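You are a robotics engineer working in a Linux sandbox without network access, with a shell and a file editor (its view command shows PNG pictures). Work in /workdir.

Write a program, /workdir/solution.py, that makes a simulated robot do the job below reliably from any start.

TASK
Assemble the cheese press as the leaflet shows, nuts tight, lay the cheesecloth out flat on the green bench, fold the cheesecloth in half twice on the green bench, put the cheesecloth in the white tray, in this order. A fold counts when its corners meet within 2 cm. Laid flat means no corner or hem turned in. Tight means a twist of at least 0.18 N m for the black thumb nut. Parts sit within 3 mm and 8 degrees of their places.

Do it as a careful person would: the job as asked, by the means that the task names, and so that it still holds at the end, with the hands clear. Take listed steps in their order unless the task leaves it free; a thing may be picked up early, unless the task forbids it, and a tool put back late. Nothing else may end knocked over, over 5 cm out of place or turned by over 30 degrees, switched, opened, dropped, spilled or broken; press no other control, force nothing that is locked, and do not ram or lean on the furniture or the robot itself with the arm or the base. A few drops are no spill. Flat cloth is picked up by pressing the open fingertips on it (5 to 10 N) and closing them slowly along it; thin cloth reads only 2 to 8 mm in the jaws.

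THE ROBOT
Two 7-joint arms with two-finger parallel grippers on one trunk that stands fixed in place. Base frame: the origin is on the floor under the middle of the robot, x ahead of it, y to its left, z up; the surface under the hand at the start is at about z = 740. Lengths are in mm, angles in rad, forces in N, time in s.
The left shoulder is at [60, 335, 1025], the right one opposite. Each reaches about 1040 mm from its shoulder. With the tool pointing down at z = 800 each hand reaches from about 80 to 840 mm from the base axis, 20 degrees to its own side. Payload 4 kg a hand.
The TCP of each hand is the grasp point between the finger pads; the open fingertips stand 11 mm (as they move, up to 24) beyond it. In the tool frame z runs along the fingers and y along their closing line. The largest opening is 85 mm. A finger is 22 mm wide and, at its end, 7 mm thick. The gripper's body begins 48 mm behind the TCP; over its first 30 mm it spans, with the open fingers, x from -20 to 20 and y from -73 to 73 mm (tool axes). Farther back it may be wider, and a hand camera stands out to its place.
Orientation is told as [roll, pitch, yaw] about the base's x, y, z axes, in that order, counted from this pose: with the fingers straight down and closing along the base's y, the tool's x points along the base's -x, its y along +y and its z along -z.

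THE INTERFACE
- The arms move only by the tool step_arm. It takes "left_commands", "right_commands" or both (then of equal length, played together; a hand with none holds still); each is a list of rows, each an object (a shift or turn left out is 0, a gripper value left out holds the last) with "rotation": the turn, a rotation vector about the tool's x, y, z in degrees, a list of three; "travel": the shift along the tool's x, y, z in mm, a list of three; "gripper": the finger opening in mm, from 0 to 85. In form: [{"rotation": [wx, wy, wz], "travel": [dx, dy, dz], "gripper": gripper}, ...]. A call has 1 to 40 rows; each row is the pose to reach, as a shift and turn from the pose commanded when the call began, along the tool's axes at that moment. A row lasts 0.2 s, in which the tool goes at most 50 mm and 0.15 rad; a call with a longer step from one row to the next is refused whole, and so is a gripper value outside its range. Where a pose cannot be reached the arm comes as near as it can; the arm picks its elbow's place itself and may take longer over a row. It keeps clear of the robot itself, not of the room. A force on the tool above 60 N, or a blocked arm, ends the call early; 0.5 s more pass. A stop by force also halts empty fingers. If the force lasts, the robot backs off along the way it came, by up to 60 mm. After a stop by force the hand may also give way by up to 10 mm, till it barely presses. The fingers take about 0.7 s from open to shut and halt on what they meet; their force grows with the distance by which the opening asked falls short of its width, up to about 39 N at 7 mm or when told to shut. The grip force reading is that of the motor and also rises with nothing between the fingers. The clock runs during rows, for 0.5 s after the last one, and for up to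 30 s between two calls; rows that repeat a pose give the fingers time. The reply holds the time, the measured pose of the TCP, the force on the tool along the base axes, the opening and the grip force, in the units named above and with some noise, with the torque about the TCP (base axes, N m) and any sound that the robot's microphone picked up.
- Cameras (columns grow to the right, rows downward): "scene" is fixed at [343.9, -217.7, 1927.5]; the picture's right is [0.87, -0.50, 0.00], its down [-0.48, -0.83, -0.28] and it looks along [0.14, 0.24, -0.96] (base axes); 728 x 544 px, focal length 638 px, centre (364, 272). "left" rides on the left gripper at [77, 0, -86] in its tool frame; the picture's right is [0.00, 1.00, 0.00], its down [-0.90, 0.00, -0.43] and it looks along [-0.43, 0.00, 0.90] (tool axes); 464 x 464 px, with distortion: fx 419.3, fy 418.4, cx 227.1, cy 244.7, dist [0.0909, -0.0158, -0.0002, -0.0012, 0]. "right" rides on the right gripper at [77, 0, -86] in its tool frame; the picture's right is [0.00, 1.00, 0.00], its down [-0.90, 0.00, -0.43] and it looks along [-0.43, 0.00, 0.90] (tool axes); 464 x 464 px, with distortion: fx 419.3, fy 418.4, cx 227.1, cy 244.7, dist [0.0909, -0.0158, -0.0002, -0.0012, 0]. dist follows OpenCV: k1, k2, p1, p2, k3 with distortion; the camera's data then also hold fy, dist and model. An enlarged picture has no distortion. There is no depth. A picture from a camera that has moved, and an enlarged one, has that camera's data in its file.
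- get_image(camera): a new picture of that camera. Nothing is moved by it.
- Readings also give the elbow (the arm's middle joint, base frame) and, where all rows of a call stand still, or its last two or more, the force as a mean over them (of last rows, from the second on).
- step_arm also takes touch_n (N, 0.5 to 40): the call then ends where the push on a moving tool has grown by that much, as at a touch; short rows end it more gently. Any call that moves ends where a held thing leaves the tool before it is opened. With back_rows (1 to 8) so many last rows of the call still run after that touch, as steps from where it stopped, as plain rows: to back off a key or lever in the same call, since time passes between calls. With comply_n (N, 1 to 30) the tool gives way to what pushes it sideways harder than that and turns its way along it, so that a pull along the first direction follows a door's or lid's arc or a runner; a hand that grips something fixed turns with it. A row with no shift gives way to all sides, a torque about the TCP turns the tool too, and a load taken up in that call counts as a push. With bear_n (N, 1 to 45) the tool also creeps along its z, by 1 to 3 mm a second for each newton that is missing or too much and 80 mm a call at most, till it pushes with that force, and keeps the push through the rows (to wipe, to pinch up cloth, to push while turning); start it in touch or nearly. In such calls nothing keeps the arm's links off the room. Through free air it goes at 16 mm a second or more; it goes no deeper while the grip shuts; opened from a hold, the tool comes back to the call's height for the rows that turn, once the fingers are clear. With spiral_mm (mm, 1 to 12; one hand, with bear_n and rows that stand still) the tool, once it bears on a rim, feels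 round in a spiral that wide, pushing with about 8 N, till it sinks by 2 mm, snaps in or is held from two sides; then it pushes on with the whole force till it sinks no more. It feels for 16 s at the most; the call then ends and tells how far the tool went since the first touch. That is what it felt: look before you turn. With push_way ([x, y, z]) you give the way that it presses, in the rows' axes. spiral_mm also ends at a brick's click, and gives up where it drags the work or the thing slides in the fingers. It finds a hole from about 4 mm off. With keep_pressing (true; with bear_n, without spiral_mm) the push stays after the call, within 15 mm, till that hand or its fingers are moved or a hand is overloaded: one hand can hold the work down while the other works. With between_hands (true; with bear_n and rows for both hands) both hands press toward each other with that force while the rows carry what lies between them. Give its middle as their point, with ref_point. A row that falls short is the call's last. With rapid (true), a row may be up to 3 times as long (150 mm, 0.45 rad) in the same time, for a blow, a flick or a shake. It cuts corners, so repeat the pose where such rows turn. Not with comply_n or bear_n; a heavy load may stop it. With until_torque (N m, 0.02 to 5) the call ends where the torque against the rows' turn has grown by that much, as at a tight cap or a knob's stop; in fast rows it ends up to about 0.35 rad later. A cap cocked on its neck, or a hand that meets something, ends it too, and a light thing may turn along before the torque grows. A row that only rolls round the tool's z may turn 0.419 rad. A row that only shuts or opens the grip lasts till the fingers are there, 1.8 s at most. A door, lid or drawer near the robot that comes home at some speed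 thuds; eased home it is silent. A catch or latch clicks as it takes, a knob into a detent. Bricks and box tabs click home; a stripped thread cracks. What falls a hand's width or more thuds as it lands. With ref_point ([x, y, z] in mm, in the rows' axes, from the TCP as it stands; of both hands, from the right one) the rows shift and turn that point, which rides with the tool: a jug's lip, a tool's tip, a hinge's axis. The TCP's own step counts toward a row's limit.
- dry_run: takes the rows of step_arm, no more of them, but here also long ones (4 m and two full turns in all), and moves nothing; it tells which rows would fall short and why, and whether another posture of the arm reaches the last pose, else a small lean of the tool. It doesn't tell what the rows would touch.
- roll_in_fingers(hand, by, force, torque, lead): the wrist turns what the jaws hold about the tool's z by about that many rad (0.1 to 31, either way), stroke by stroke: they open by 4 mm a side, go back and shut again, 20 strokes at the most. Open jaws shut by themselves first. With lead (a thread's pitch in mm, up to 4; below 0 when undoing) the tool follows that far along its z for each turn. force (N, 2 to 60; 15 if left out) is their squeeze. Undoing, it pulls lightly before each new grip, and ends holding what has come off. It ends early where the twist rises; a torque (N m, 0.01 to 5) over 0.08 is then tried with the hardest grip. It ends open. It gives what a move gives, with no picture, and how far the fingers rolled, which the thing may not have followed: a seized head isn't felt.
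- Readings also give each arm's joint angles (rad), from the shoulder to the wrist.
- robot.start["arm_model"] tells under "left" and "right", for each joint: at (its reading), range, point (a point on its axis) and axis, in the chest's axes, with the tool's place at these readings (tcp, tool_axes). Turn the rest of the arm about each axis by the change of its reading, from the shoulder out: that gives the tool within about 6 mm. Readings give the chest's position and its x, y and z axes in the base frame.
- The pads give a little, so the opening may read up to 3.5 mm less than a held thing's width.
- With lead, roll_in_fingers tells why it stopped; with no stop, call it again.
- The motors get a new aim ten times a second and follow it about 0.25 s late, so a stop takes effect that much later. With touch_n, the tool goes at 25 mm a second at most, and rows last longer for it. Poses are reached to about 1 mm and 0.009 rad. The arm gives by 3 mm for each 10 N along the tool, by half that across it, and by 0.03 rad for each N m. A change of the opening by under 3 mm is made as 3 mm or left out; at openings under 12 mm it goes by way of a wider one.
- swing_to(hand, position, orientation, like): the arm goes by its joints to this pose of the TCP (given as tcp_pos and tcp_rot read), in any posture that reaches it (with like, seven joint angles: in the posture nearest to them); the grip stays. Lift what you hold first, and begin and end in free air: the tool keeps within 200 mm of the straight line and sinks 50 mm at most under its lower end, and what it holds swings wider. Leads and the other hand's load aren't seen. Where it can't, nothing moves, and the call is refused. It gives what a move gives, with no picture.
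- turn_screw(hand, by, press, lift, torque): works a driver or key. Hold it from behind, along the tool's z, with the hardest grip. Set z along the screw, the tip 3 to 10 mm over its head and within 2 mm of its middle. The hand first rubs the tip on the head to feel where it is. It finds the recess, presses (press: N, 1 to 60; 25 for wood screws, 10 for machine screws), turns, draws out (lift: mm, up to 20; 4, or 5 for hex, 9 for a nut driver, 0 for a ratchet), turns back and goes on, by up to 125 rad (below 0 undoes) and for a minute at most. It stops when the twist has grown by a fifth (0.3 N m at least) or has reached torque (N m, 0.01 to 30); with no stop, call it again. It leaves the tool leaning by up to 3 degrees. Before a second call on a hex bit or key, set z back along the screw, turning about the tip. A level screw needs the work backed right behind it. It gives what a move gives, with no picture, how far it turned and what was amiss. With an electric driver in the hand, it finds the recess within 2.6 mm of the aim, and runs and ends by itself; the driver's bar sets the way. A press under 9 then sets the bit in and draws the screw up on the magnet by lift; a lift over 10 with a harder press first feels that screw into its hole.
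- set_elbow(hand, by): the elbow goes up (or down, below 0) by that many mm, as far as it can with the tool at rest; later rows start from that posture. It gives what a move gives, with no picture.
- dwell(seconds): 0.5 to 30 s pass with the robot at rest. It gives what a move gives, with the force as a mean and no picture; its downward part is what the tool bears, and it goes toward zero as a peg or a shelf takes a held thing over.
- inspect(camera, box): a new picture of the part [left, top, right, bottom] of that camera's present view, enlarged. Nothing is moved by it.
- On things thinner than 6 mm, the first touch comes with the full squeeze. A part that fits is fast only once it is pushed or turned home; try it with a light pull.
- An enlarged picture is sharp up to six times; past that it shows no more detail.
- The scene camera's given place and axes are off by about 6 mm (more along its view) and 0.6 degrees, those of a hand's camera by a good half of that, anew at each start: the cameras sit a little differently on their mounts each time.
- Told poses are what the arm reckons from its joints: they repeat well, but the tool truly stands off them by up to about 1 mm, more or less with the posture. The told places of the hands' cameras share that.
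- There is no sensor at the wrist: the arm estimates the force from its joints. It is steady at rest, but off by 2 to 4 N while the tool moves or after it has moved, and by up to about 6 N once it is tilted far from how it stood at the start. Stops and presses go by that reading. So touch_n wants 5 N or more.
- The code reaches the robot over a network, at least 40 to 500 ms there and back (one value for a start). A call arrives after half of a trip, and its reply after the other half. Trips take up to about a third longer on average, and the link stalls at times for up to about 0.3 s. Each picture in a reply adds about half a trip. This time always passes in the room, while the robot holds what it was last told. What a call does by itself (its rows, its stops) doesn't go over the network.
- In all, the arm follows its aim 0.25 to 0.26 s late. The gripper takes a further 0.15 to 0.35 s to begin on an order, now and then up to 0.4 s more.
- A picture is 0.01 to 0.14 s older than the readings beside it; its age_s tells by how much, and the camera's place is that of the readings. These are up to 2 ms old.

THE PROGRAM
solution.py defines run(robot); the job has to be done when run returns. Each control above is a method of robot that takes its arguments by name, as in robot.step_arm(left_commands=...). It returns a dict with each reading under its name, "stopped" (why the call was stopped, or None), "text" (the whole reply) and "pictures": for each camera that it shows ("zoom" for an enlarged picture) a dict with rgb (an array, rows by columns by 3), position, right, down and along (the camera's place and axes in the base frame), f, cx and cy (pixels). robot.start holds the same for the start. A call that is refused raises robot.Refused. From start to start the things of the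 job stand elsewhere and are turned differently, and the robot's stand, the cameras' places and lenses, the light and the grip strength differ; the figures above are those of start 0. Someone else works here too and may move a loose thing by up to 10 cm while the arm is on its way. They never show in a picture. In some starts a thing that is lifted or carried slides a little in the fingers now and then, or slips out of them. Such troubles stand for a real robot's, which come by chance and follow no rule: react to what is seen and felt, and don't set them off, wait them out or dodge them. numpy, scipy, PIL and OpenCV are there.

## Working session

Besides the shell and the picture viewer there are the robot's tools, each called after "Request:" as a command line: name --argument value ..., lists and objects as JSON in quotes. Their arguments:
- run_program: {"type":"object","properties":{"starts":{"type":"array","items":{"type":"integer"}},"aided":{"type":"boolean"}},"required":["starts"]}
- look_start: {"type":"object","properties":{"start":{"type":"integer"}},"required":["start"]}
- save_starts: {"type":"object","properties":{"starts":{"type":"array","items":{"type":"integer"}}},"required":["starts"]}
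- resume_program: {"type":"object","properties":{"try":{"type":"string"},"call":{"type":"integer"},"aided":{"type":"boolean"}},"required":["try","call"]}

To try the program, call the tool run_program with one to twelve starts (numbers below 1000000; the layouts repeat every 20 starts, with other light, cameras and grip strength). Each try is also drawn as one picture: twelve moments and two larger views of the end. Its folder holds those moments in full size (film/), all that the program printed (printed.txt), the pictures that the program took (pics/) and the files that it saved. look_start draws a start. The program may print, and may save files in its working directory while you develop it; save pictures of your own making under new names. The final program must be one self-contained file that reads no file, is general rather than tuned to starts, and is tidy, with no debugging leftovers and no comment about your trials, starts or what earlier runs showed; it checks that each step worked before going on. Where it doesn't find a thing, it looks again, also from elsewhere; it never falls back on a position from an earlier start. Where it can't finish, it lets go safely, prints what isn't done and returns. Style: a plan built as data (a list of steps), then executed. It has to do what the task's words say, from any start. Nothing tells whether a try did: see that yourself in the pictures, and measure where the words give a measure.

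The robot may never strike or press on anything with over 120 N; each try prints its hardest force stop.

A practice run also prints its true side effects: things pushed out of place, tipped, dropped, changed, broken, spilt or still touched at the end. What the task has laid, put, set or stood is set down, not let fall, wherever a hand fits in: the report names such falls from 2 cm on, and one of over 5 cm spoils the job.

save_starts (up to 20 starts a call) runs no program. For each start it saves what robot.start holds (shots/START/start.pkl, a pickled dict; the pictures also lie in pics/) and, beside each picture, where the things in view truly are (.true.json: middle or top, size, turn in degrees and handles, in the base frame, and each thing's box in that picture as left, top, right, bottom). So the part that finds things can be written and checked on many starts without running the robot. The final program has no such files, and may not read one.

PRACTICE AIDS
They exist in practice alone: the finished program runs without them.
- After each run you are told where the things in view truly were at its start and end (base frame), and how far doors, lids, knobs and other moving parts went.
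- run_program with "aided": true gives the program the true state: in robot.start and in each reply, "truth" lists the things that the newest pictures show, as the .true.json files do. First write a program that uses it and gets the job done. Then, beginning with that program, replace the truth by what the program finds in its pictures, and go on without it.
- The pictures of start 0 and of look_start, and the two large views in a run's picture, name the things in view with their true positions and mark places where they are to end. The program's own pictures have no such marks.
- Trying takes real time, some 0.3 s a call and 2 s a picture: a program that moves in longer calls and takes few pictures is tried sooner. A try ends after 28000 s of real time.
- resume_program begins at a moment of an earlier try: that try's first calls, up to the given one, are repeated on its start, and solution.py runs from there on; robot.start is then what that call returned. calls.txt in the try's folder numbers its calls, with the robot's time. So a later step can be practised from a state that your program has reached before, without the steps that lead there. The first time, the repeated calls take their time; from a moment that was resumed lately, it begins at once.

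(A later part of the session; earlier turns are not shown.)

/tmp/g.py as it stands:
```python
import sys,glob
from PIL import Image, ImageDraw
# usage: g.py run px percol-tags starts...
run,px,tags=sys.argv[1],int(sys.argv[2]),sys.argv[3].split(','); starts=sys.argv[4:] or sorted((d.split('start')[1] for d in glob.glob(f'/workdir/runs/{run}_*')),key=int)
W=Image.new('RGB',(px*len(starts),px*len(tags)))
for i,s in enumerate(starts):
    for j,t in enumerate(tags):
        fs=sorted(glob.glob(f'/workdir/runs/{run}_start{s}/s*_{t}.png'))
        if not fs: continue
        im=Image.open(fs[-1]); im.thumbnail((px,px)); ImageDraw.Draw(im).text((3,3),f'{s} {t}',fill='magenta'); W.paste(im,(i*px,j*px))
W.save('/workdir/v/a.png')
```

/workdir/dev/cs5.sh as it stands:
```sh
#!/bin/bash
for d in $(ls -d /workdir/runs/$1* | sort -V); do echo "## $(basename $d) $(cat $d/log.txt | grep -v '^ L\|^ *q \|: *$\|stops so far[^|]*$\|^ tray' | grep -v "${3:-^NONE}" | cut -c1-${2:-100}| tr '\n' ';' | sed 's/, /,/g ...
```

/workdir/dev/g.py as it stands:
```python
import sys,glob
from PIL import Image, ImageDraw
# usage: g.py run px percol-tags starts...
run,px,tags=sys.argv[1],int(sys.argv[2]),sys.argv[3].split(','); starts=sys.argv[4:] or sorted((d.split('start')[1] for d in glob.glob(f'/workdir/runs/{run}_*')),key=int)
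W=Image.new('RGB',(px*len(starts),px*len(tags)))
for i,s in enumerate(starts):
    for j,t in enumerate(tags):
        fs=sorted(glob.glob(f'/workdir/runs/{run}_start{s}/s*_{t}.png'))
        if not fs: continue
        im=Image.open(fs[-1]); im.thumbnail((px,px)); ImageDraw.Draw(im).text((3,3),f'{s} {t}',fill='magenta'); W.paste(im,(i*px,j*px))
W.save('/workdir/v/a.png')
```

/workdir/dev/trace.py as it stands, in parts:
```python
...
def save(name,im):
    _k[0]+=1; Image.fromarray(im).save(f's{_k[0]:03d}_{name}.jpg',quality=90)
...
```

Request:
run_program --starts '[18,19,22,26,32,73,25]' --aided true

```text
start 18: the program ran to its end; ended at 247 s after 100 calls; force stops 0; side effects: none; picture: runs/072_start18/film.png
truly, at the start (base frame, mm): cheese press base middle [626.0, 271.0, 810.0], turned -68.0 degrees; cheese hoop middle [423.0, 442.0, 775.0], turned 85.0 degrees; wooden follower middle [430.0, 326.0, 784.0], turned 25.0 degrees; press bar middle [314.0, 368.0, 766.0], turned -87.0 degrees; black thumb nut middle [294.0, 229.0, 757.0], turned -166.0 degrees; black thumb nut middle [478.0, 220.0, 757.0], turned -41.0 degrees; cheesecloth middle [527.0, 39.0, 749.0], its own corners [[652.0, -75.0, 741.0], [677.0, 108.0, 741.0], [388.0, 136.0, 741.0], [402.0, -82.0, 741.0]], 59% lying open; green bench top [663.0, -120.0, 740.0], turned -90.0 degrees; cloth tray top [518.0, -263.0, 744.0], turned -105.0 degrees; white tray middle [518.0, -263.0, 755.0], turned -105.0 degrees; press parts board middle [386.0, 336.0, 748.0], turned -87.0 degrees
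truly, at the end (base frame, mm): cheese press base middle [626.0, 271.0, 810.0], turned -68.0 degrees; cheese hoop middle [423.0, 442.0, 775.0], turned 85.0 degrees; wooden follower middle [430.0, 326.0, 784.0], turned 25.0 degrees; press bar middle [314.0, 368.0, 766.0], turned -87.0 degrees; black thumb nut middle [294.0, 229.0, 757.0], turned -166.0 degrees; black thumb nut middle [478.0, 220.0, 757.0], turned -41.0 degrees; cheesecloth middle [460.0, 3.0, 744.0], its own corners [[504.0, -138.0, 741.0], [571.0, 123.0, 742.0], [565.0, 138.0, 741.0], [500.0, -136.0, 741.0]], 48% lying open; green bench top [663.0, -120.0, 740.0], turned -90.0 degrees; cloth tray top [514.0, -268.0, 744.0], turned -105.0 degrees; brown shorts middle [661.0, -582.0, 772.0], its own corners (two of the hem, then the upper outer ends) [[618.0, -543.0, 741.0], [638.0, -649.0, 741.0], [666.0, -660.0, 763.0], [575.0, -550.0, 741.0]], the middle of its top edge [675.0, -662.0, 791.0], 21% lying open; press parts board middle [386.0, 336.0, 748.0], turned -87.0 degrees

start 19: the program ran to its end; ended at 325 s after 129 calls; force stops 0; side effects: none; picture: runs/072_start19/film.png
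truly, at the start (base frame, mm): cheese press base middle [690.0, 213.0, 810.0], turned 25.0 degrees; cheese hoop middle [481.0, 359.0, 775.0], turned -89.0 degrees; wooden follower middle [469.0, 251.0, 784.0], turned 112.0 degrees; press bar middle [372.0, 307.0, 766.0], turned -89.0 degrees; black thumb nut middle [353.0, 156.0, 757.0], turned 155.0 degrees; black thumb nut middle [523.0, 130.0, 750.0], turned -137.0 degrees; cheesecloth middle [559.0, -65.0, 751.0], its own corners [[703.0, -154.0, 741.0], [705.0, 4.0, 741.0], [414.0, 25.0, 741.0], [436.0, -189.0, 741.0]], 57% lying open; green bench top [713.0, -170.0, 740.0], turned -90.0 degrees; cloth tray top [576.0, -362.0, 744.0], turned -113.0 degrees; press parts board middle [443.0, 273.0, 748.0], turned -89.0 degrees; white tray middle [576.0, -362.0, 755.0], turned -113.0 degrees
truly, at the end (base frame, mm): cheese press base middle [690.0, 213.0, 810.0], turned 25.0 degrees; cheese hoop middle [481.0, 359.0, 775.0], turned -89.0 degrees; wooden follower middle [469.0, 251.0, 784.0], turned 112.0 degrees; press bar middle [372.0, 307.0, 766.0], turned -89.0 degrees; black thumb nut middle [353.0, 156.0, 757.0], turned 155.0 degrees; black thumb nut middle [523.0, 130.0, 750.0], turned -137.0 degrees; cheesecloth middle [464.0, -62.0, 744.0], its own corners [[543.0, 8.0, 741.0], [535.0, 10.0, 752.0], [535.0, 15.0, 755.0], [532.0, 13.0, 752.0]], 27% lying open; green bench top [713.0, -170.0, 740.0], turned -90.0 degrees; cloth tray top [574.0, -364.0, 744.0], turned -112.0 degrees; brown shorts middle [709.0, -637.0, 772.0], its own corners (two of the hem, then the upper outer ends) [[668.0, -604.0, 741.0], [688.0, -699.0, 741.0], [718.0, -712.0, 762.0], [621.0, -621.0, 741.0]], the middle of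 its top edge [727.0, -714.0, 790.0], 21% lying open; white tray middle [574.0, -364.0, 755.0], turned -112.0 degrees; press parts board middle [443.0, 273.0, 748.0], turned -89.0 degrees

start 22: the program ran to its end; ended at 270 s after 109 calls; force stops 0; side effects: none; picture: runs/072_start22/film.png
truly, at the start (base frame, mm): cheese press base middle [597.0, 275.0, 810.0], turned -96.0 degrees; cheese hoop middle [385.0, 418.0, 775.0], turned 34.0 degrees; wooden follower middle [393.0, 289.0, 784.0], turned -93.0 degrees; press bar middle [286.0, 355.0, 766.0], turned -93.0 degrees; black thumb nut middle [317.0, 185.0, 757.0], turned 146.0 degrees; black thumb nut middle [443.0, 214.0, 757.0], turned 1.0 degrees; cheesecloth middle [451.0, 38.0, 749.0], its own corners [[574.0, -84.0, 741.0], [598.0, 100.0, 741.0], [307.0, 129.0, 741.0], [328.0, -90.0, 741.0]], 57% lying open; green bench top [613.0, -120.0, 740.0], turned -90.0 degrees; cloth tray top [566.0, -282.0, 744.0], turned -106.0 degrees; press parts board middle [354.0, 316.0, 748.0], turned -93.0 degrees; white tray middle [566.0, -282.0, 755.0], turned -106.0 degrees
truly, at the end (base frame, mm): cheese press base middle [597.0, 275.0, 810.0], turned -96.0 degrees; cheese hoop middle [385.0, 418.0, 775.0], turned 34.0 degrees; wooden follower middle [393.0, 289.0, 784.0], turned -93.0 degrees; press bar middle [286.0, 355.0, 766.0], turned -93.0 degrees; black thumb nut middle [317.0, 185.0, 757.0], turned 146.0 degrees; black thumb nut middle [443.0, 214.0, 757.0], turned 1.0 degrees; cheesecloth middle [562.0, -87.0, 752.0], its own corners [[589.0, -131.0, 750.0], [683.0, 19.0, 741.0], [467.0, -95.0, 741.0], [601.0, -145.0, 741.0]], 36% lying open; green bench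 top [613.0, -120.0, 740.0], turned -90.0 degrees; cloth tray top [564.0, -290.0, 744.0], turned -106.0 degrees; brown shorts middle [611.0, -582.0, 772.0], its own corners (two of the hem, then the upper outer ends) [[568.0, -543.0, 741.0], [588.0, -649.0, 741.0], [616.0, -661.0, 763.0], [525.0, -550.0, 741.0]], the middle of its top edge [625.0, -662.0, 791.0], 21% lying open; press parts board middle [354.0, 316.0, 748.0], turned -93.0 degrees

start 26: the program ran to its end; ended at 276 s after 122 calls; force stops 0; side effects: cloth tray was pushed out of place; picture: runs/072_start26/film.png
truly, at the start (base frame, mm): cheese press base middle [635.0, 329.0, 810.0], turned 163.0 degrees; cheese hoop middle [440.0, 410.0, 775.0], turned -90.0 degrees; wooden follower middle [440.0, 300.0, 784.0], turned -90.0 degrees; press bar middle [292.0, 408.0, 755.0], turned 90.0 degrees; black thumb nut middle [341.0, 179.0, 750.0], turned -99.0 degrees; black thumb nut middle [363.0, 243.0, 757.0], turned -157.0 degrees; cheesecloth middle [522.0, -5.0, 749.0], its own corners [[639.0, -109.0, 741.0], [669.0, 60.0, 741.0], [385.0, 95.0, 741.0], [389.0, -127.0, 741.0]], 57% lying open; green bench top [663.0, -120.0, 740.0], turned -90.0 degrees; cloth tray top [576.0, -262.0, 744.0], turned -93.0 degrees; white tray middle [576.0, -262.0, 755.0], turned -93.0 degrees; press parts board middle [400.0, 325.0, 748.0], turned -90.0 degrees
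truly, at the end (base frame, mm): cheese press base middle [635.0, 329.0, 810.0], turned 163.0 degrees; cheese hoop middle [443.0, 419.0, 775.0], turned -91.0 degrees; wooden follower middle [442.0, 309.0, 784.0], turned -91.0 degrees; press bar middle [291.0, 414.0, 754.0], turned 89.0 degrees; black thumb nut middle [342.0, 190.0, 750.0], turned -101.0 degrees; black thumb nut middle [364.0, 253.0, 757.0], turned -158.0 degrees; cheesecloth middle [570.0, -329.0, 750.0], its own corners [[631.0, -250.0, 745.0], [657.0, -261.0, 745.0], [646.0, -242.0, 746.0], [610.0, -246.0, 745.0]], 28% lying open; green bench top [663.0, -120.0, 740.0], turned -90.0 degrees; cloth tray top [572.0, -330.0, 744.0], turned -94.0 degrees; brown shorts middle [661.0, -582.0, 772.0], its own corners (two of the hem, then the upper outer ends) [[618.0, -543.0, 741.0], [638.0, -650.0, 741.0], [666.0, -661.0, 763.0], [575.0, -550.0, 741.0]], the middle of its top edge [674.0, -662.0, 791.0], 21% lying open; press parts board middle [403.0, 335.0, 748.0], turned -91.0 degrees; white tray middle [572.0, -330.0, 755.0], turned -94.0 degrees

start 32: the program ran to its end; ended at 302 s after 122 calls; force stops 0; side effects: none; picture: runs/072_start32/film.png
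truly, at the start (base frame, mm): cheese press base middle [630.0, 204.0, 810.0], turned -85.0 degrees; cheese hoop middle [436.0, 295.0, 775.0], turned -86.0 degrees; wooden follower middle [408.0, 177.0, 784.0], turned 0.0 degrees; press bar middle [303.0, 100.0, 756.0], turned 94.0 degrees; black thumb nut middle [488.0, 80.0, 757.0], turned 83.0 degrees; black thumb nut middle [500.0, 184.0, 757.0], turned -114.0 degrees; cheesecloth middle [525.0, -115.0, 750.0], its own corners [[632.0, -209.0, 741.0], [678.0, -65.0, 741.0], [391.0, -12.0, 741.0], [388.0, -231.0, 741.0]], 56% lying open; green bench top [663.0, -220.0, 740.0], turned -90.0 degrees; cloth tray top [598.0, -360.0, 744.0], turned -71.0 degrees; press parts board middle [402.0, 207.0, 748.0], turned -86.0 degrees; white tray middle [598.0, -360.0, 755.0], turned -71.0 degrees
truly, at the end (base frame, mm): cheese press base middle [630.0, 204.0, 810.0], turned -85.0 degrees; cheese hoop middle [436.0, 295.0, 775.0], turned -86.0 degrees; wooden follower middle [408.0, 177.0, 784.0], turned 0.0 degrees; press bar middle [302.0, 100.0, 756.0], turned 94.0 degrees; black thumb nut middle [489.0, 73.0, 755.0], turned 75.0 degrees; black thumb nut middle [500.0, 184.0, 757.0], turned -114.0 degrees; cheesecloth middle [597.0, -389.0, 748.0], its own corners [[662.0, -301.0, 746.0], [645.0, -303.0, 747.0], [629.0, -283.0, 754.0], [626.0, -283.0, 745.0]], 28% lying open; green bench top [663.0, -220.0, 740.0], turned -90.0 degrees; cloth tray top [610.0, -399.0, 744.0], turned -70.0 degrees; brown shorts middle [661.0, -682.0, 772.0], its own corners (two of the hem, then the upper outer ends) [[618.0, -643.0, 741.0], [638.0, -749.0, 741.0], [666.0, -760.0, 763.0], [575.0, -650.0, 741.0]], the middle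 of its top edge [675.0, -762.0, 791.0], 21% lying open; white tray middle [610.0, -399.0, 755.0], turned -70.0 degrees

start 73: the program ran to its end; ended at 276 s after 112 calls; force stops 0; side effects: none; picture: runs/072_start73/film.png
truly, at the start (base frame, mm): cheese press base middle [640.0, 304.0, 810.0], turned -148.0 degrees; cheese hoop middle [421.0, 391.0, 775.0], turned 24.0 degrees; wooden follower middle [395.0, 248.0, 784.0], turned 89.0 degrees; press bar middle [312.0, 312.0, 766.0], turned -88.0 degrees; black thumb nut middle [290.0, 170.0, 757.0], turned 18.0 degrees; black thumb nut middle [415.0, 147.0, 757.0], turned 173.0 degrees; cheesecloth middle [509.0, -70.0, 751.0], its own corners [[639.0, -145.0, 741.0], [651.0, 20.0, 741.0], [358.0, 10.0, 741.0], [401.0, -207.0, 741.0]], 59% lying open; green bench top [663.0, -170.0, 740.0], turned -90.0 degrees; cloth tray top [595.0, -349.0, 744.0], turned -102.0 degrees; press parts board middle [383.0, 280.0, 748.0], turned -88.0 degrees; white tray middle [595.0, -349.0, 755.0], turned -102.0 degrees
truly, at the end (base frame, mm): cheese press base middle [640.0, 304.0, 810.0], turned -148.0 degrees; cheese hoop middle [421.0, 391.0, 775.0], turned 24.0 degrees; wooden follower middle [395.0, 248.0, 784.0], turned 89.0 degrees; press bar middle [312.0, 312.0, 766.0], turned -88.0 degrees; black thumb nut middle [290.0, 170.0, 757.0], turned 18.0 degrees; black thumb nut middle [415.0, 140.0, 754.0], turned 174.0 degrees; cheesecloth middle [600.0, -350.0, 748.0], its own corners [[696.0, -316.0, 745.0], [693.0, -301.0, 748.0], [696.0, -301.0, 747.0], [689.0, -296.0, 745.0]], 27% lying open; green bench top [663.0, -170.0, 740.0], turned -90.0 degrees; cloth tray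 top [595.0, -349.0, 744.0], turned -102.0 degrees; brown shorts middle [661.0, -632.0, 772.0], its own corners (two of the hem, then the upper outer ends) [[618.0, -593.0, 741.0], [638.0, -699.0, 741.0], [666.0, -710.0, 763.0], [575.0, -600.0, 741.0]], the middle of its top edge [675.0, -712.0, 791.0], 21% lying open; white tray middle [595.0, -349.0, 755.0], turned -102.0 degrees; press parts board middle [383.0, 280.0, 748.0], turned -88.0 degrees

start 25: the program ran to its end; ended at 264 s after 115 calls; force stops 0; side effects: none; picture: runs/072_start25/film.png
truly, at the start (base frame, mm): cheese press base middle [585.0, 391.0, 810.0], turned 58.0 degrees; cheese hoop middle [376.0, 476.0, 775.0], turned -125.0 degrees; wooden follower middle [365.0, 340.0, 784.0], turned -63.0 degrees; press bar middle [250.0, 421.0, 755.0], turned 87.0 degrees; black thumb nut middle [412.0, 258.0, 757.0], turned -5.0 degrees; black thumb nut middle [280.0, 274.0, 758.0], turned 130.0 degrees; cheesecloth middle [446.0, 37.0, 751.0], its own corners [[536.0, -100.0, 741.0], [606.0, 76.0, 741.0], [325.0, 157.0, 741.0], [305.0, -64.0, 741.0]], 57% lying open; green bench top [613.0, -70.0, 740.0], turned -90.0 degrees; cloth tray top [532.0, -245.0, 744.0], turned -118.0 degrees; white tray middle [532.0, -245.0, 755.0], turned -118.0 degrees; press parts board middle [359.0, 368.0, 748.0], turned -90.0 degrees; cheese press leaflet middle [880.0, 5.0, 873.0], turned -87.0 degrees
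truly, at the end (base frame, mm): cheese press base middle [585.0, 391.0, 810.0], turned 58.0 degrees; cheese hoop middle [376.0, 476.0, 775.0], turned -125.0 degrees; wooden follower middle [365.0, 340.0, 784.0], turned -63.0 degrees; press bar middle [250.0, 421.0, 755.0], turned 87.0 degrees; black thumb nut middle [412.0, 258.0, 757.0], turned -5.0 degrees; black thumb nut middle [280.0, 274.0, 758.0], turned 130.0 degrees; cheesecloth middle [394.0, 107.0, 754.0], its own corners [[457.0, 177.0, 741.0], [351.0, 207.0, 745.0], [354.0, 206.0, 744.0], [430.0, 154.0, 741.0]], 22% lying open; green bench top [613.0, -70.0, 740.0], turned -90.0 degrees; cloth tray top [528.0, -247.0, 744.0], turned -119.0 degrees; brown shorts middle [610.0, -534.0, 772.0], its own corners (two of the hem, then the upper outer ends) [[567.0, -499.0, 741.0], [588.0, -599.0, 741.0], [617.0, -612.0, 762.0], [521.0, -507.0, 741.0]], the middle of its top edge [625.0, -613.0, 791.0], 21% lying open; press parts board middle [359.0, 368.0, 748.0], turned -90.0 degrees
```

```bash
cd /workdir; dev/cs5.sh 072 130 '^F0'; python3 dev/g.py 072 240 zF1,touch,held,hang,down,zF2,zT
```

```text
## 072_start18 V {}; g 1.6 1.6; g 1.6 1.6; g 1.9 1.9; g 1.9 1.9;F1 [155,319] miss [1,-9,0] [10,-13,1] gap [0,16]; !! swing_to was refused: it found no way there; nothing moved; #87 step_arm: right hand out of reach,: row 27 (row 27: the arm would meet the other arm; short;fold the cloth in half again: the right hand did not get through: out of reach;Not done: fold the cloth in half again; put the cloth in the tray; 
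## 072_start19 V {}; g 2.0 2.5; g 2.0 2.5; g 5.3 4.8; g 2.0 2.0;F1 [155,318] miss [12,-21,0] [2,-6,-2] gap [0,8]; g 3.6 8.4; held x [72,75,74,62] y [-129,151,157,-110] z [2,4,6,1]; g 3.1 2.0; hang x [71,71,74,62] y [158,179,181,170] z [40,47,42,49]; down x [82,75,75,72] y [75,78,82,81] z [1,12,14,11];F2 [157,160] SPREAD 11/16 x [6,-1,-1,-4] y [-4,-1,4,2] z [1,12,14,11]; g 1.7; #115 step_arm: stopped in row 3 (right hand): the held thing left the tool; g 0.3;put the cloth in the tray: the right hand does not hold the cloth;Not done: put the cloth in the tray; 
## 072_start22 V {}; g 0.3 1.7;lay the cloth out flat: the left hand does not hold the cloth; g 2.0 2.3; g 2.0 2.3; g 4.3 2.0; #90 step_arm: stopped in row 4 (left hand): the held thing left the tool; g 0.0 2.0;fold the cloth in half: the left hand does not hold the cloth;Not done: fold the cloth in half; fold the cloth in half again; put the cloth in the tray; 
## 072_start25 V {'splay': 0.36,'inset': 15}; g 2.4 1.6; g 2.4 1.6; g 2.0 1.6; g 2.0 1.6;F1 [156,318] miss [4,-1,0] [5,-6,-2] gap [0,7]; g 4.8 2.0; held x [73,74,72,75] y [-126,149,156,-130] z [2,4,6,1]; #95 step_arm: stopped in row 4 (left hand): the held thing left the tool; g 0.0 1.6; hang x [-9,-86,-87,-39] y [145,166,167,102] z [6,1,1,1];fold the cloth in half again: the left hand does not hold the cloth;Not done: fold the cloth in half again; put the cloth in the tray; 
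## 072_start26 V {'sweep': False}; g 1.6 1.6; g 1.6 1.6; g 2.0 2.0; g 2.0 2.0;F1 [156,321] miss [-1,-2,0] [11,-5,0] gap [0,13]; g 2.9 1.6; held x [76,75,66,77] y [-141,135,139,-143] z [5,1,1,3]; g 2.9 1.6; hang x [56,57,53,56] y [150,185,186,151] z [45,46,42,42]; down x [42,63,57,24] y [72,78,83,68] z [1,1,1,1];F2 [153,162] SPREAD 43/43 x [-6,18,13,-25] y [-3,1,7,-4] z [1,1,1,1]; g 3.6; g 2.0; g 2.0;T [146,149] SPREAD 49/49 x [-5,17,12,-24] y [1,-17,4,12] z [5,5,6,5];Done: the press is assembled and the folded cloth lies in the tray.; 
## 072_start32 V {'sweep': False}; g 2.0 3.2; g 2.0 2.0; g 2.0 2.0; g 2.0 2.0;F1 [155,319] miss [5,-2,0] [0,-3,0] gap [0,0]; g 3.2 5.6; held x [78,75,76,74] y [-145,137,140,-144] z [1,6,6,1]; g 3.2 1.6; hang x [78,72,75,78] y [145,186,189,146] z [43,48,44,43]; down x [91,72,76,69] y [50,77,81,48] z [4,4,3,1];F2 [159,161] SPREAD 37/37 x [16,-4,-2,-9] y [-14,10,18,-14] z [4,4,4,1]; g 2.8; g 2.0; g 2.0;T [153,177] SPREAD 40/40 x [18,1,-8,-11] y [-14,-11,12,13] z [6,7,14,5];Done: the press is assembled and the folded cloth lies in the tray.; 
## 072_start73 V {'splay': 0.12,'inset': 11}; g 6.5 2.0; g 1.5 2.0; g 2.0 3.5; g 2.0 2.0;F1 [157,318] miss [-5,-4,1] [4,-8,1] gap [8,8]; g 5.5 6.8; held x [75,83,80,80] y [-127,148,154,-123] z [2,3,3,1]; g 2.8 2.0; hang x [71,73,79,75] y [148,189,193,155] z [50,49,45,42]; down x [87,70,72,56] y [53,80,85,66] z [1,4,3,1];F2 [159,158] SPREAD 38/38 x [16,-1,1,-15] y [-20,10,15,-4] z [1,4,3,1]; g 2.8; g 2.5; g 2.5;T [154,157] SPREAD 21/21 x [6,-1,2,-7] y [-11,2,3,6] z [5,8,7,5];Done: the press is assembled and the folded cloth lies in the tray.; 
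```

View /workdir/v/a.png

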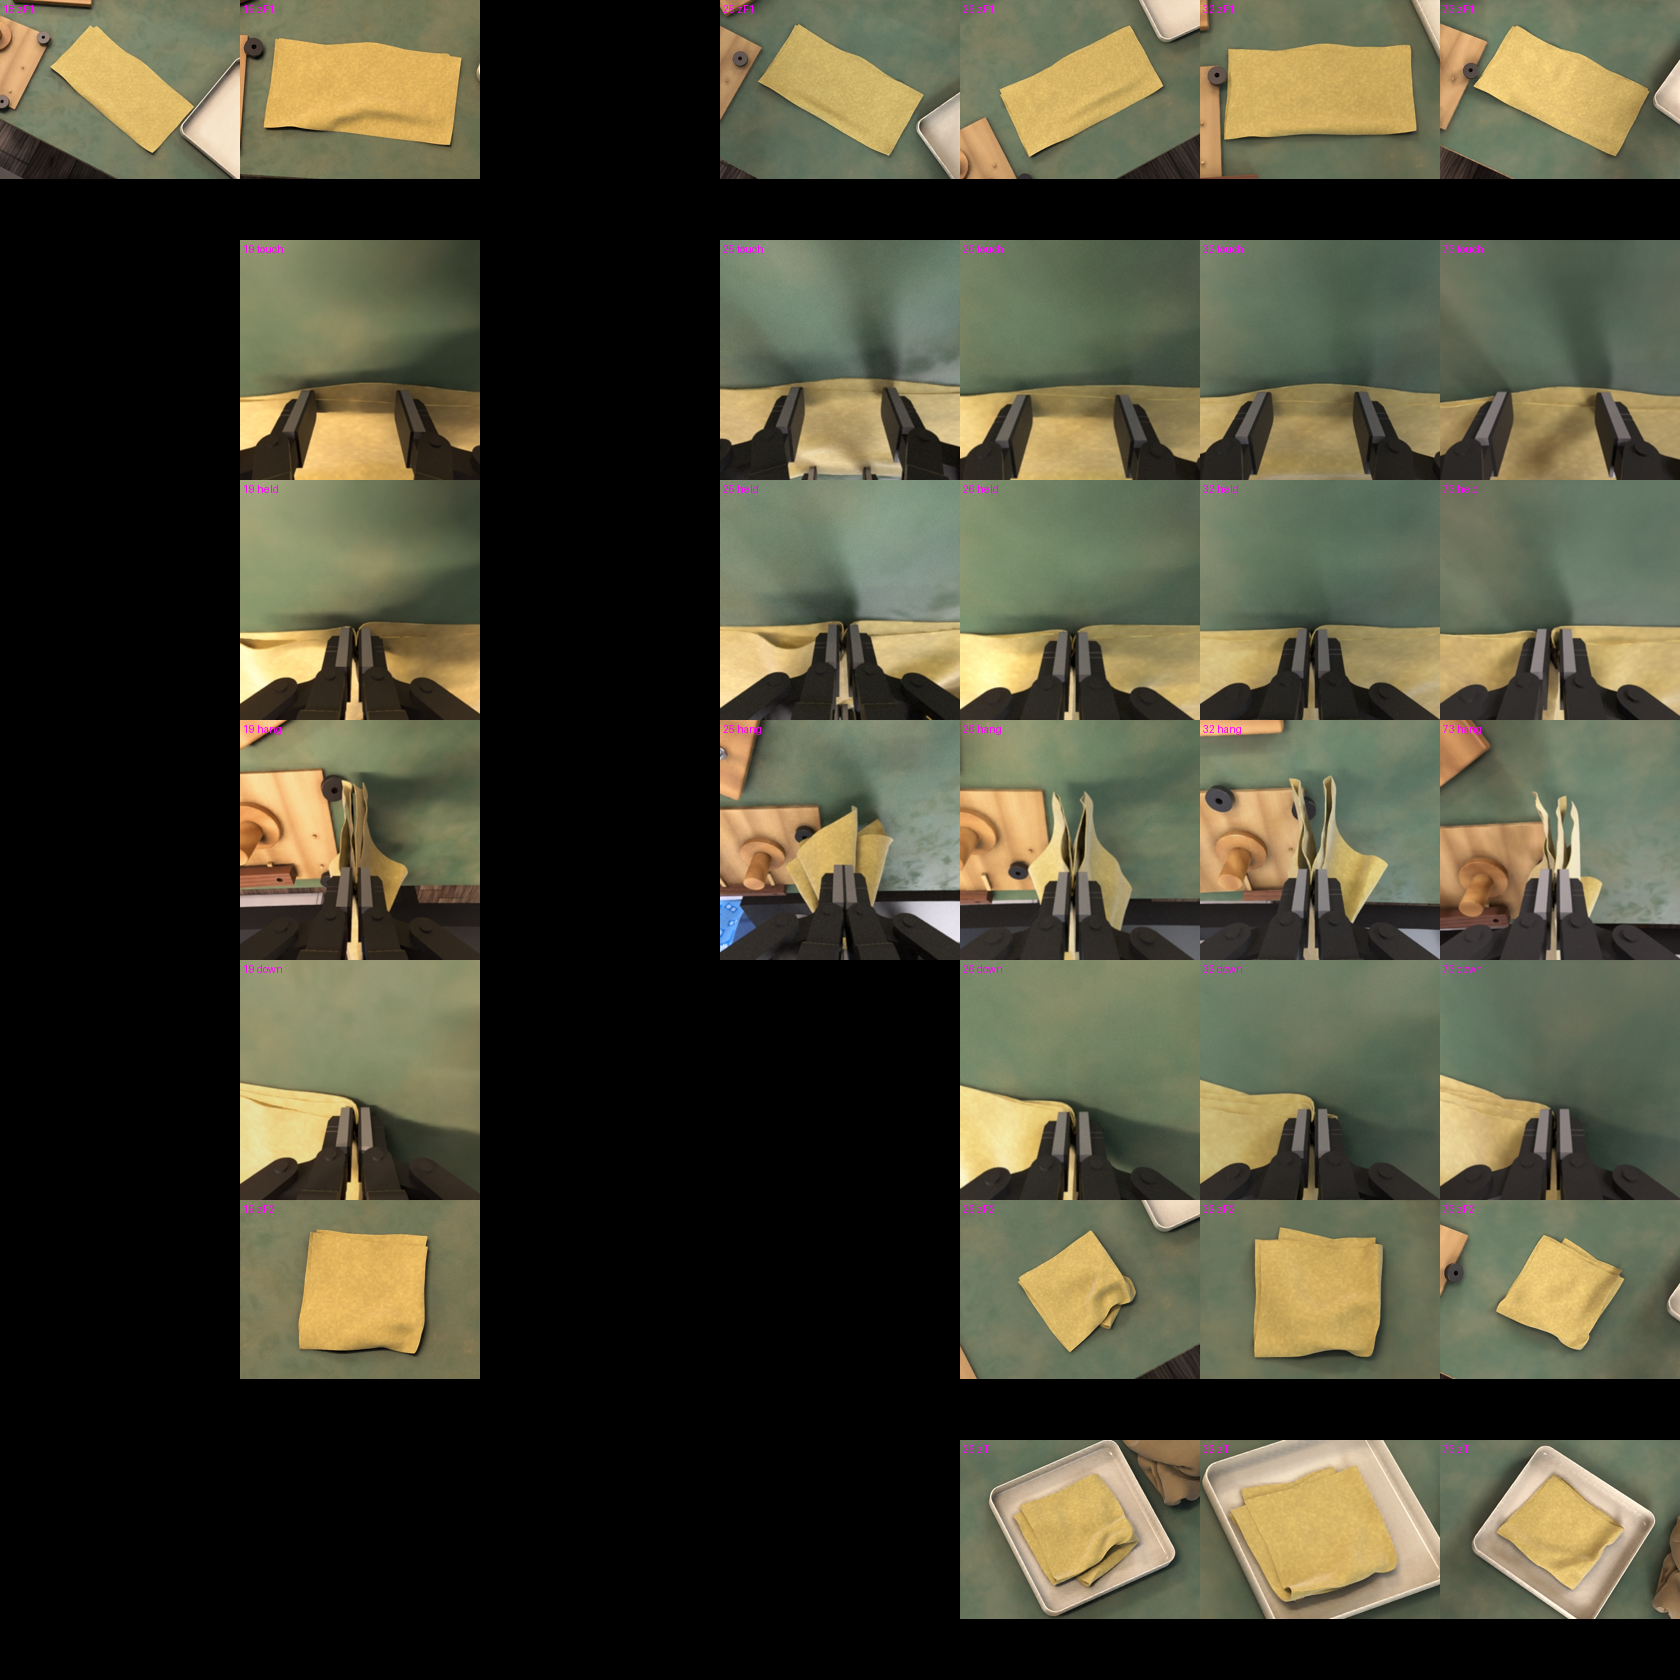

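```bash
cd /workdir; for r in 071 072; do for d in $(ls -d runs/${r}_* | sort -V); do echo "$(basename $d) $(grep -h '^ L\|^F0\|^F1' $d/log.txt | tail -3 | tr '\n' ';' | sed 's/, /,/g')"; done; done; python3 - <<'EOF'
from PIL import Image
import glob
W=Image.new('RGB',(1600,900))
for i,s in enumerate((18,19,26,32)):
    for j,t in enumerate(('zF0','zF1','zF2')):
        f=sorted(glob.glob(f'/workdir/runs/072_start{s}/s*_{t}.png'))
        if f:
            im=Image.open(f[-1]); im.thumbnail((400,300)); W.paste(im,(i*400,j*300))
W.save('/workdir/v/a.png')
EOF
```

```text
071_start18 F0 [313,310] K [161,-155] [159,156] [-157,148] [-148,-163] 0.99; L [430,20] 4 5;F1 [158,318] miss [0,0,-3] [-1,-5,-1] gap [0,0];
071_start19 F0 [311,310] K [162,-158] [157,158] [-161,147] [-154,-161] 0.99; L [415,-55] 0 5;F1 [157,314] miss [1,-3,-1] [15,1,0] gap [0,0];
071_start22 F0 [314,312] K [160,-156] [160,157] [-153,148] [-154,-160] 0.99; L [360,-25] -4 20;F1 [156,317] miss [1,-2,0] [1,1,-3] gap [0,0];
071_start25 F0 [312,311] K [160,-155] [157,159] [-161,145] [-154,-160] 0.99; L [380,15] -20 15;F1 [154,317] miss [1,-4,-2] [2,-6,1] gap [0,0];
071_start26 F0 [314,313] K [161,-154] [160,158] [-158,144] [-150,-165] 1.0; L [425,-15] 8 15;F1 [157,317] miss [3,1,-3] [1,0,0] gap [0,0];
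071_start32 F0 [309,310] K [165,-152] [161,160] [-157,144] [-148,-160] 0.99; L [415,-135] -16 5;F1 [158,317] miss [2,-9,-2] [-9,-3,1] gap [0,0];
071_start73 F0 [311,310] K [161,-155] [156,156] [-153,145] [-153,-157] 0.98; L [385,-55] 0 15;F1 [155,316] miss [4,-3,-3] [8,-2,-1] gap [0,7];
072_start18  L [470,-5] -8 15;F0 [308,308] K [159,-152] [154,159] [-163,153] [-151,-149] 0.99;F1 [155,319] miss [1,-9,0] [10,-13,1] gap [0,16];
072_start19  L [495,-60] 0 16;F0 [311,309] K [160,-157] [160,158] [-158,147] [-154,-163] 0.99;F1 [155,318] miss [12,-21,0] [2,-6,-2] gap [0,8];
072_start22  L [480,-15] 0 18; L [480,-15] 0 16;F0 [314,313] K [162,-156] [160,157] [-157,143] [-151,-162] 1.0;
072_start25  L [480,35] 0 20;F0 [312,310] K [159,-154] [157,159] [-159,146] [-154,-161] 0.99;F1 [156,318] miss [4,-1,0] [5,-6,-2] gap [0,7];
072_start26  L [480,0] 0 20;F0 [311,315] K [159,-155] [161,157] [-152,151] [-151,-163] 1.0;F1 [156,321] miss [-1,-2,0] [11,-5,0] gap [0,13];
072_start32  L [535,-95] 4 10;F0 [312,311] K [163,-156] [161,160] [-158,148] [-153,-155] 1.0;F1 [155,319] miss [5,-2,0] [0,-3,0] gap [0,0];
072_start73  L [480,-40] 0 15;F0 [311,311] K [162,-155] [158,158] [-156,149] [-153,-158] 0.99;F1 [157,318] miss [-5,-4,1] [4,-8,1] gap [8,8];
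```

View /workdir/v/a.png

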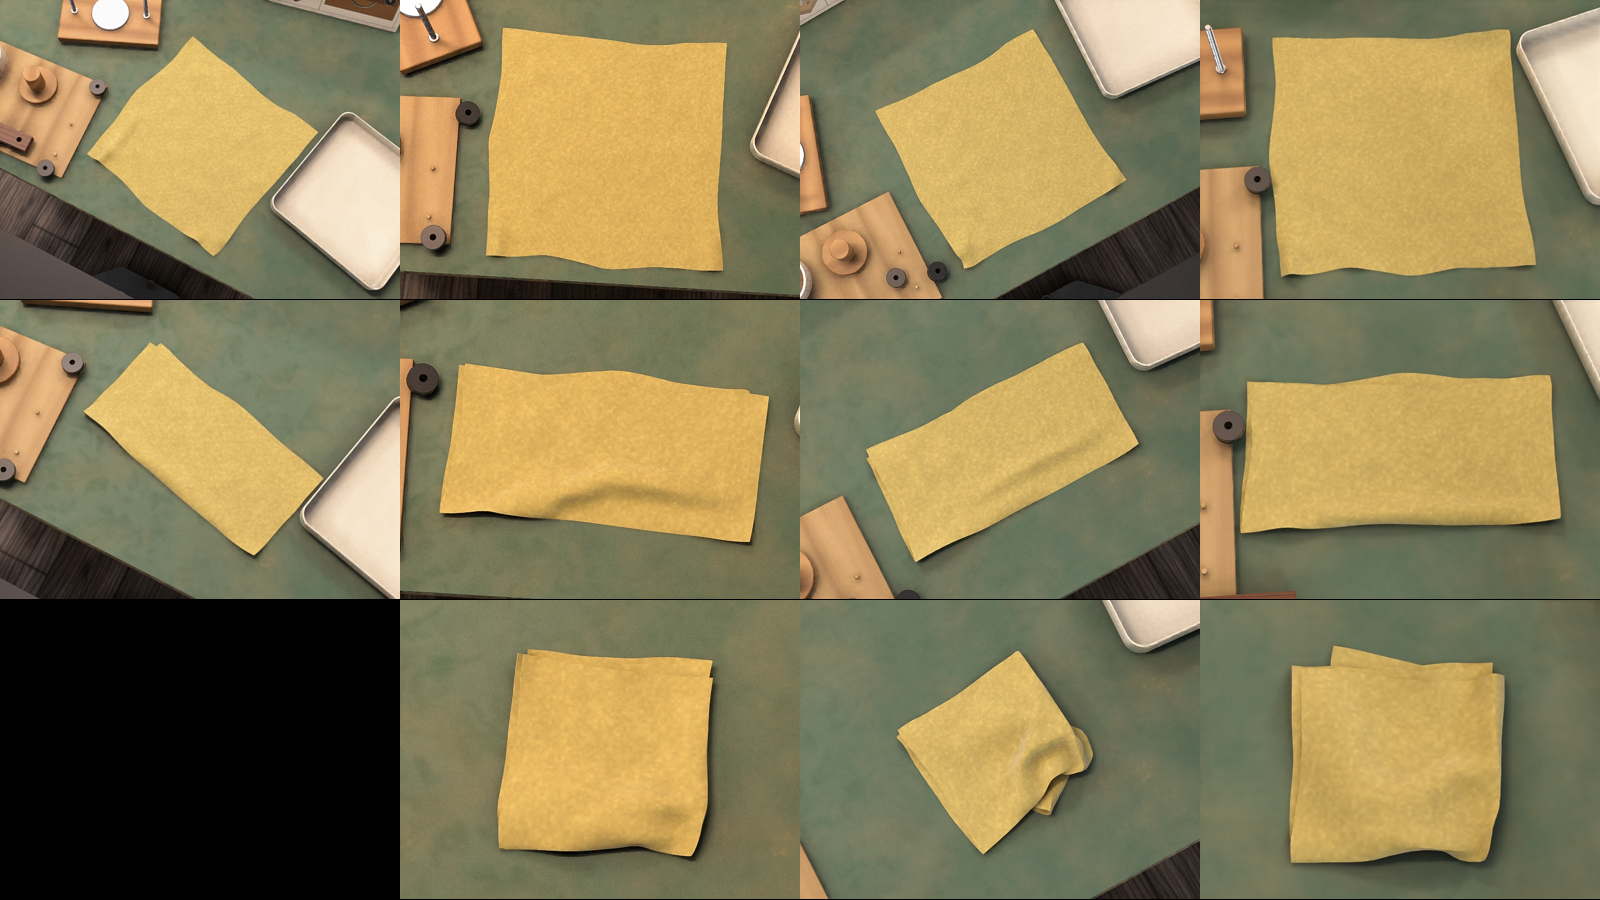

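View /workdir/runs/072_start26/film.png

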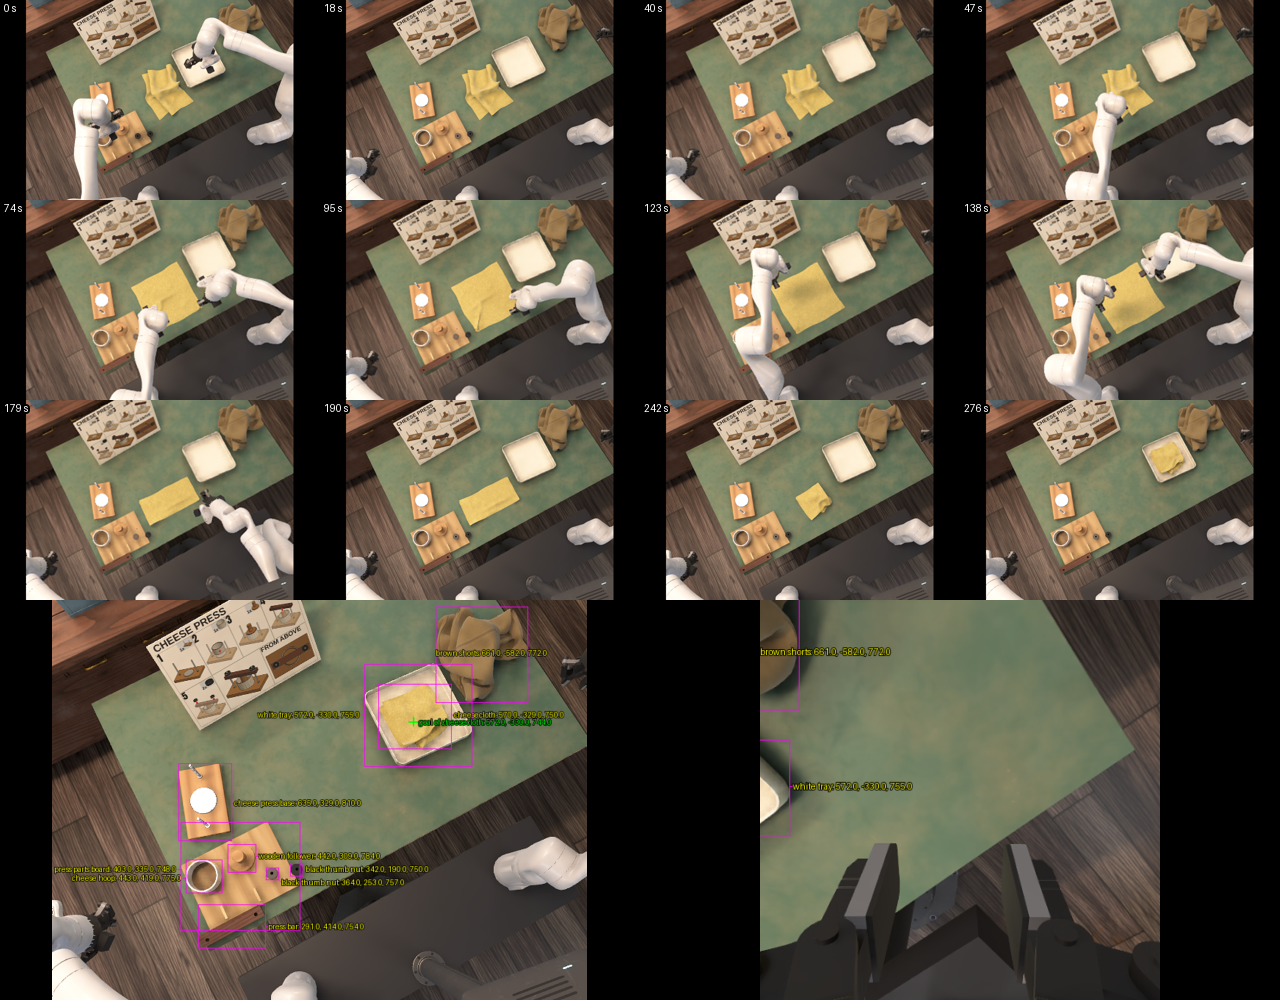

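```bash
cd /workdir; tail -8 runs/072_start18/log.txt | cut -c1-420; grep -l "swing_to was refused" runs/0[67]*/log.txt | wc -l; ls -d runs/0[67]* | wc -l; grep -h "meet the other" runs/0[67]*/log.txt | cut -c1-200 | head; for r in 067 069 070; do for d in runs/${r}_*; do echo -n "$(grep -A3 '^F1' $d/log.txt | grep '^ g' | head -2 | tr '\n' ' ') | "; done; echo; done
```

```text
 g 1.9 1.9
 g 1.9 1.9
F1 [155, 319] miss [1, -9, 0] [10, -13, 1] gap [0, 16]
  !! swing_to was refused: it found no way there; nothing moved
  #87 step_arm: right hand out of reach, approached as far as the arm can: row 27 (row 27: the arm would meet the other arm; short by 23.0 mm and 0.122 rad)
     q [0.57, 1.01, -0.05, 0.46, -0.05, 1.84, -0.36] [0.09, 0.78, -1.33, 1.56, 0.77, 1.41, 1.26]
fold the cloth in half again: the right hand did not get through: out of reach
Not done: fold the cloth in half again; put the cloth in the tray
9
77
  #16 step_arm: right hand out of reach, approached as far as the arm can: row 1 (row 1: the arm would meet the other arm; short by 2.0 mm and 0.07 rad)
  #9 step_arm: right hand out of reach, approached as far as the arm can: row 1 (row 1: the arm would meet the other arm; short by 2.0 mm and 0.07 rad)
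  #117 step_arm: left hand out of reach, approached as far as the arm can: row 2 (row 2: the arm would meet the other arm; short by 23.0 mm and 0.017 rad)
  #124 step_arm: left hand out of reach, approached as far as the arm can: row 3 (row 3: the arm would meet the other arm; short by 4.0 mm and 0.0 rad)
  #127 step_arm: left hand out of reach, approached as far as the arm can: row 2 (row 2: the arm would meet the other arm; short by 11.0 mm and 0.0 rad)
  #96 step_arm: left hand out of reach, approached as far as the arm can: row 4 (row 4: the arm would meet the other arm; short by 19.0 mm and 0.017 rad)
  #33 step_arm: left hand out of reach, approached as far as the arm can: row 4 (row 4: the arm would meet the other arm; short by 30.0 mm and 0.0 rad) | right hand out of reach, approached as far as 
  #34 step_arm: left hand out of reach, approached as far as the arm can: row 1 (row 1: the arm would meet the other arm; short by 13.0 mm and 0.017 rad) | right hand out of reach, approached as far a
  #51 step_arm: left hand out of reach, approached as far as the arm can: row 3 (row 3: the arm would meet the other arm; short by 24.0 mm and 0.0 rad) | right hand out of reach, approached as far as 
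  #52 step_arm: left hand out of reach, approached as far as the arm can: row 1 (row 1: the arm would meet the other arm; short by 39.0 mm and 0.017 rad) | stops so far: 2, the hardest at 60 N
 g 3.2 3.5  |  g 3.9 3.9  |  g 10.9 3.3  |  |  g 10.4 2.9  |  g 2.0  |  g 4.0  | 
 g 4.4 2.5  |  g 2.8 5.2  |  g 2.4 2.4  |  |  g 3.7 3.9  g 3.7 3.9  |  g 4.0 4.0  |  g 6.7 0.0  | 
 g 4.8  |  g 2.7  |  g 3.7  |  g 2.3  |  |  g 1.6 2.8  g 1.6 3.6  |  g 2.4 1.6  g 2.4 1.6  | 
```

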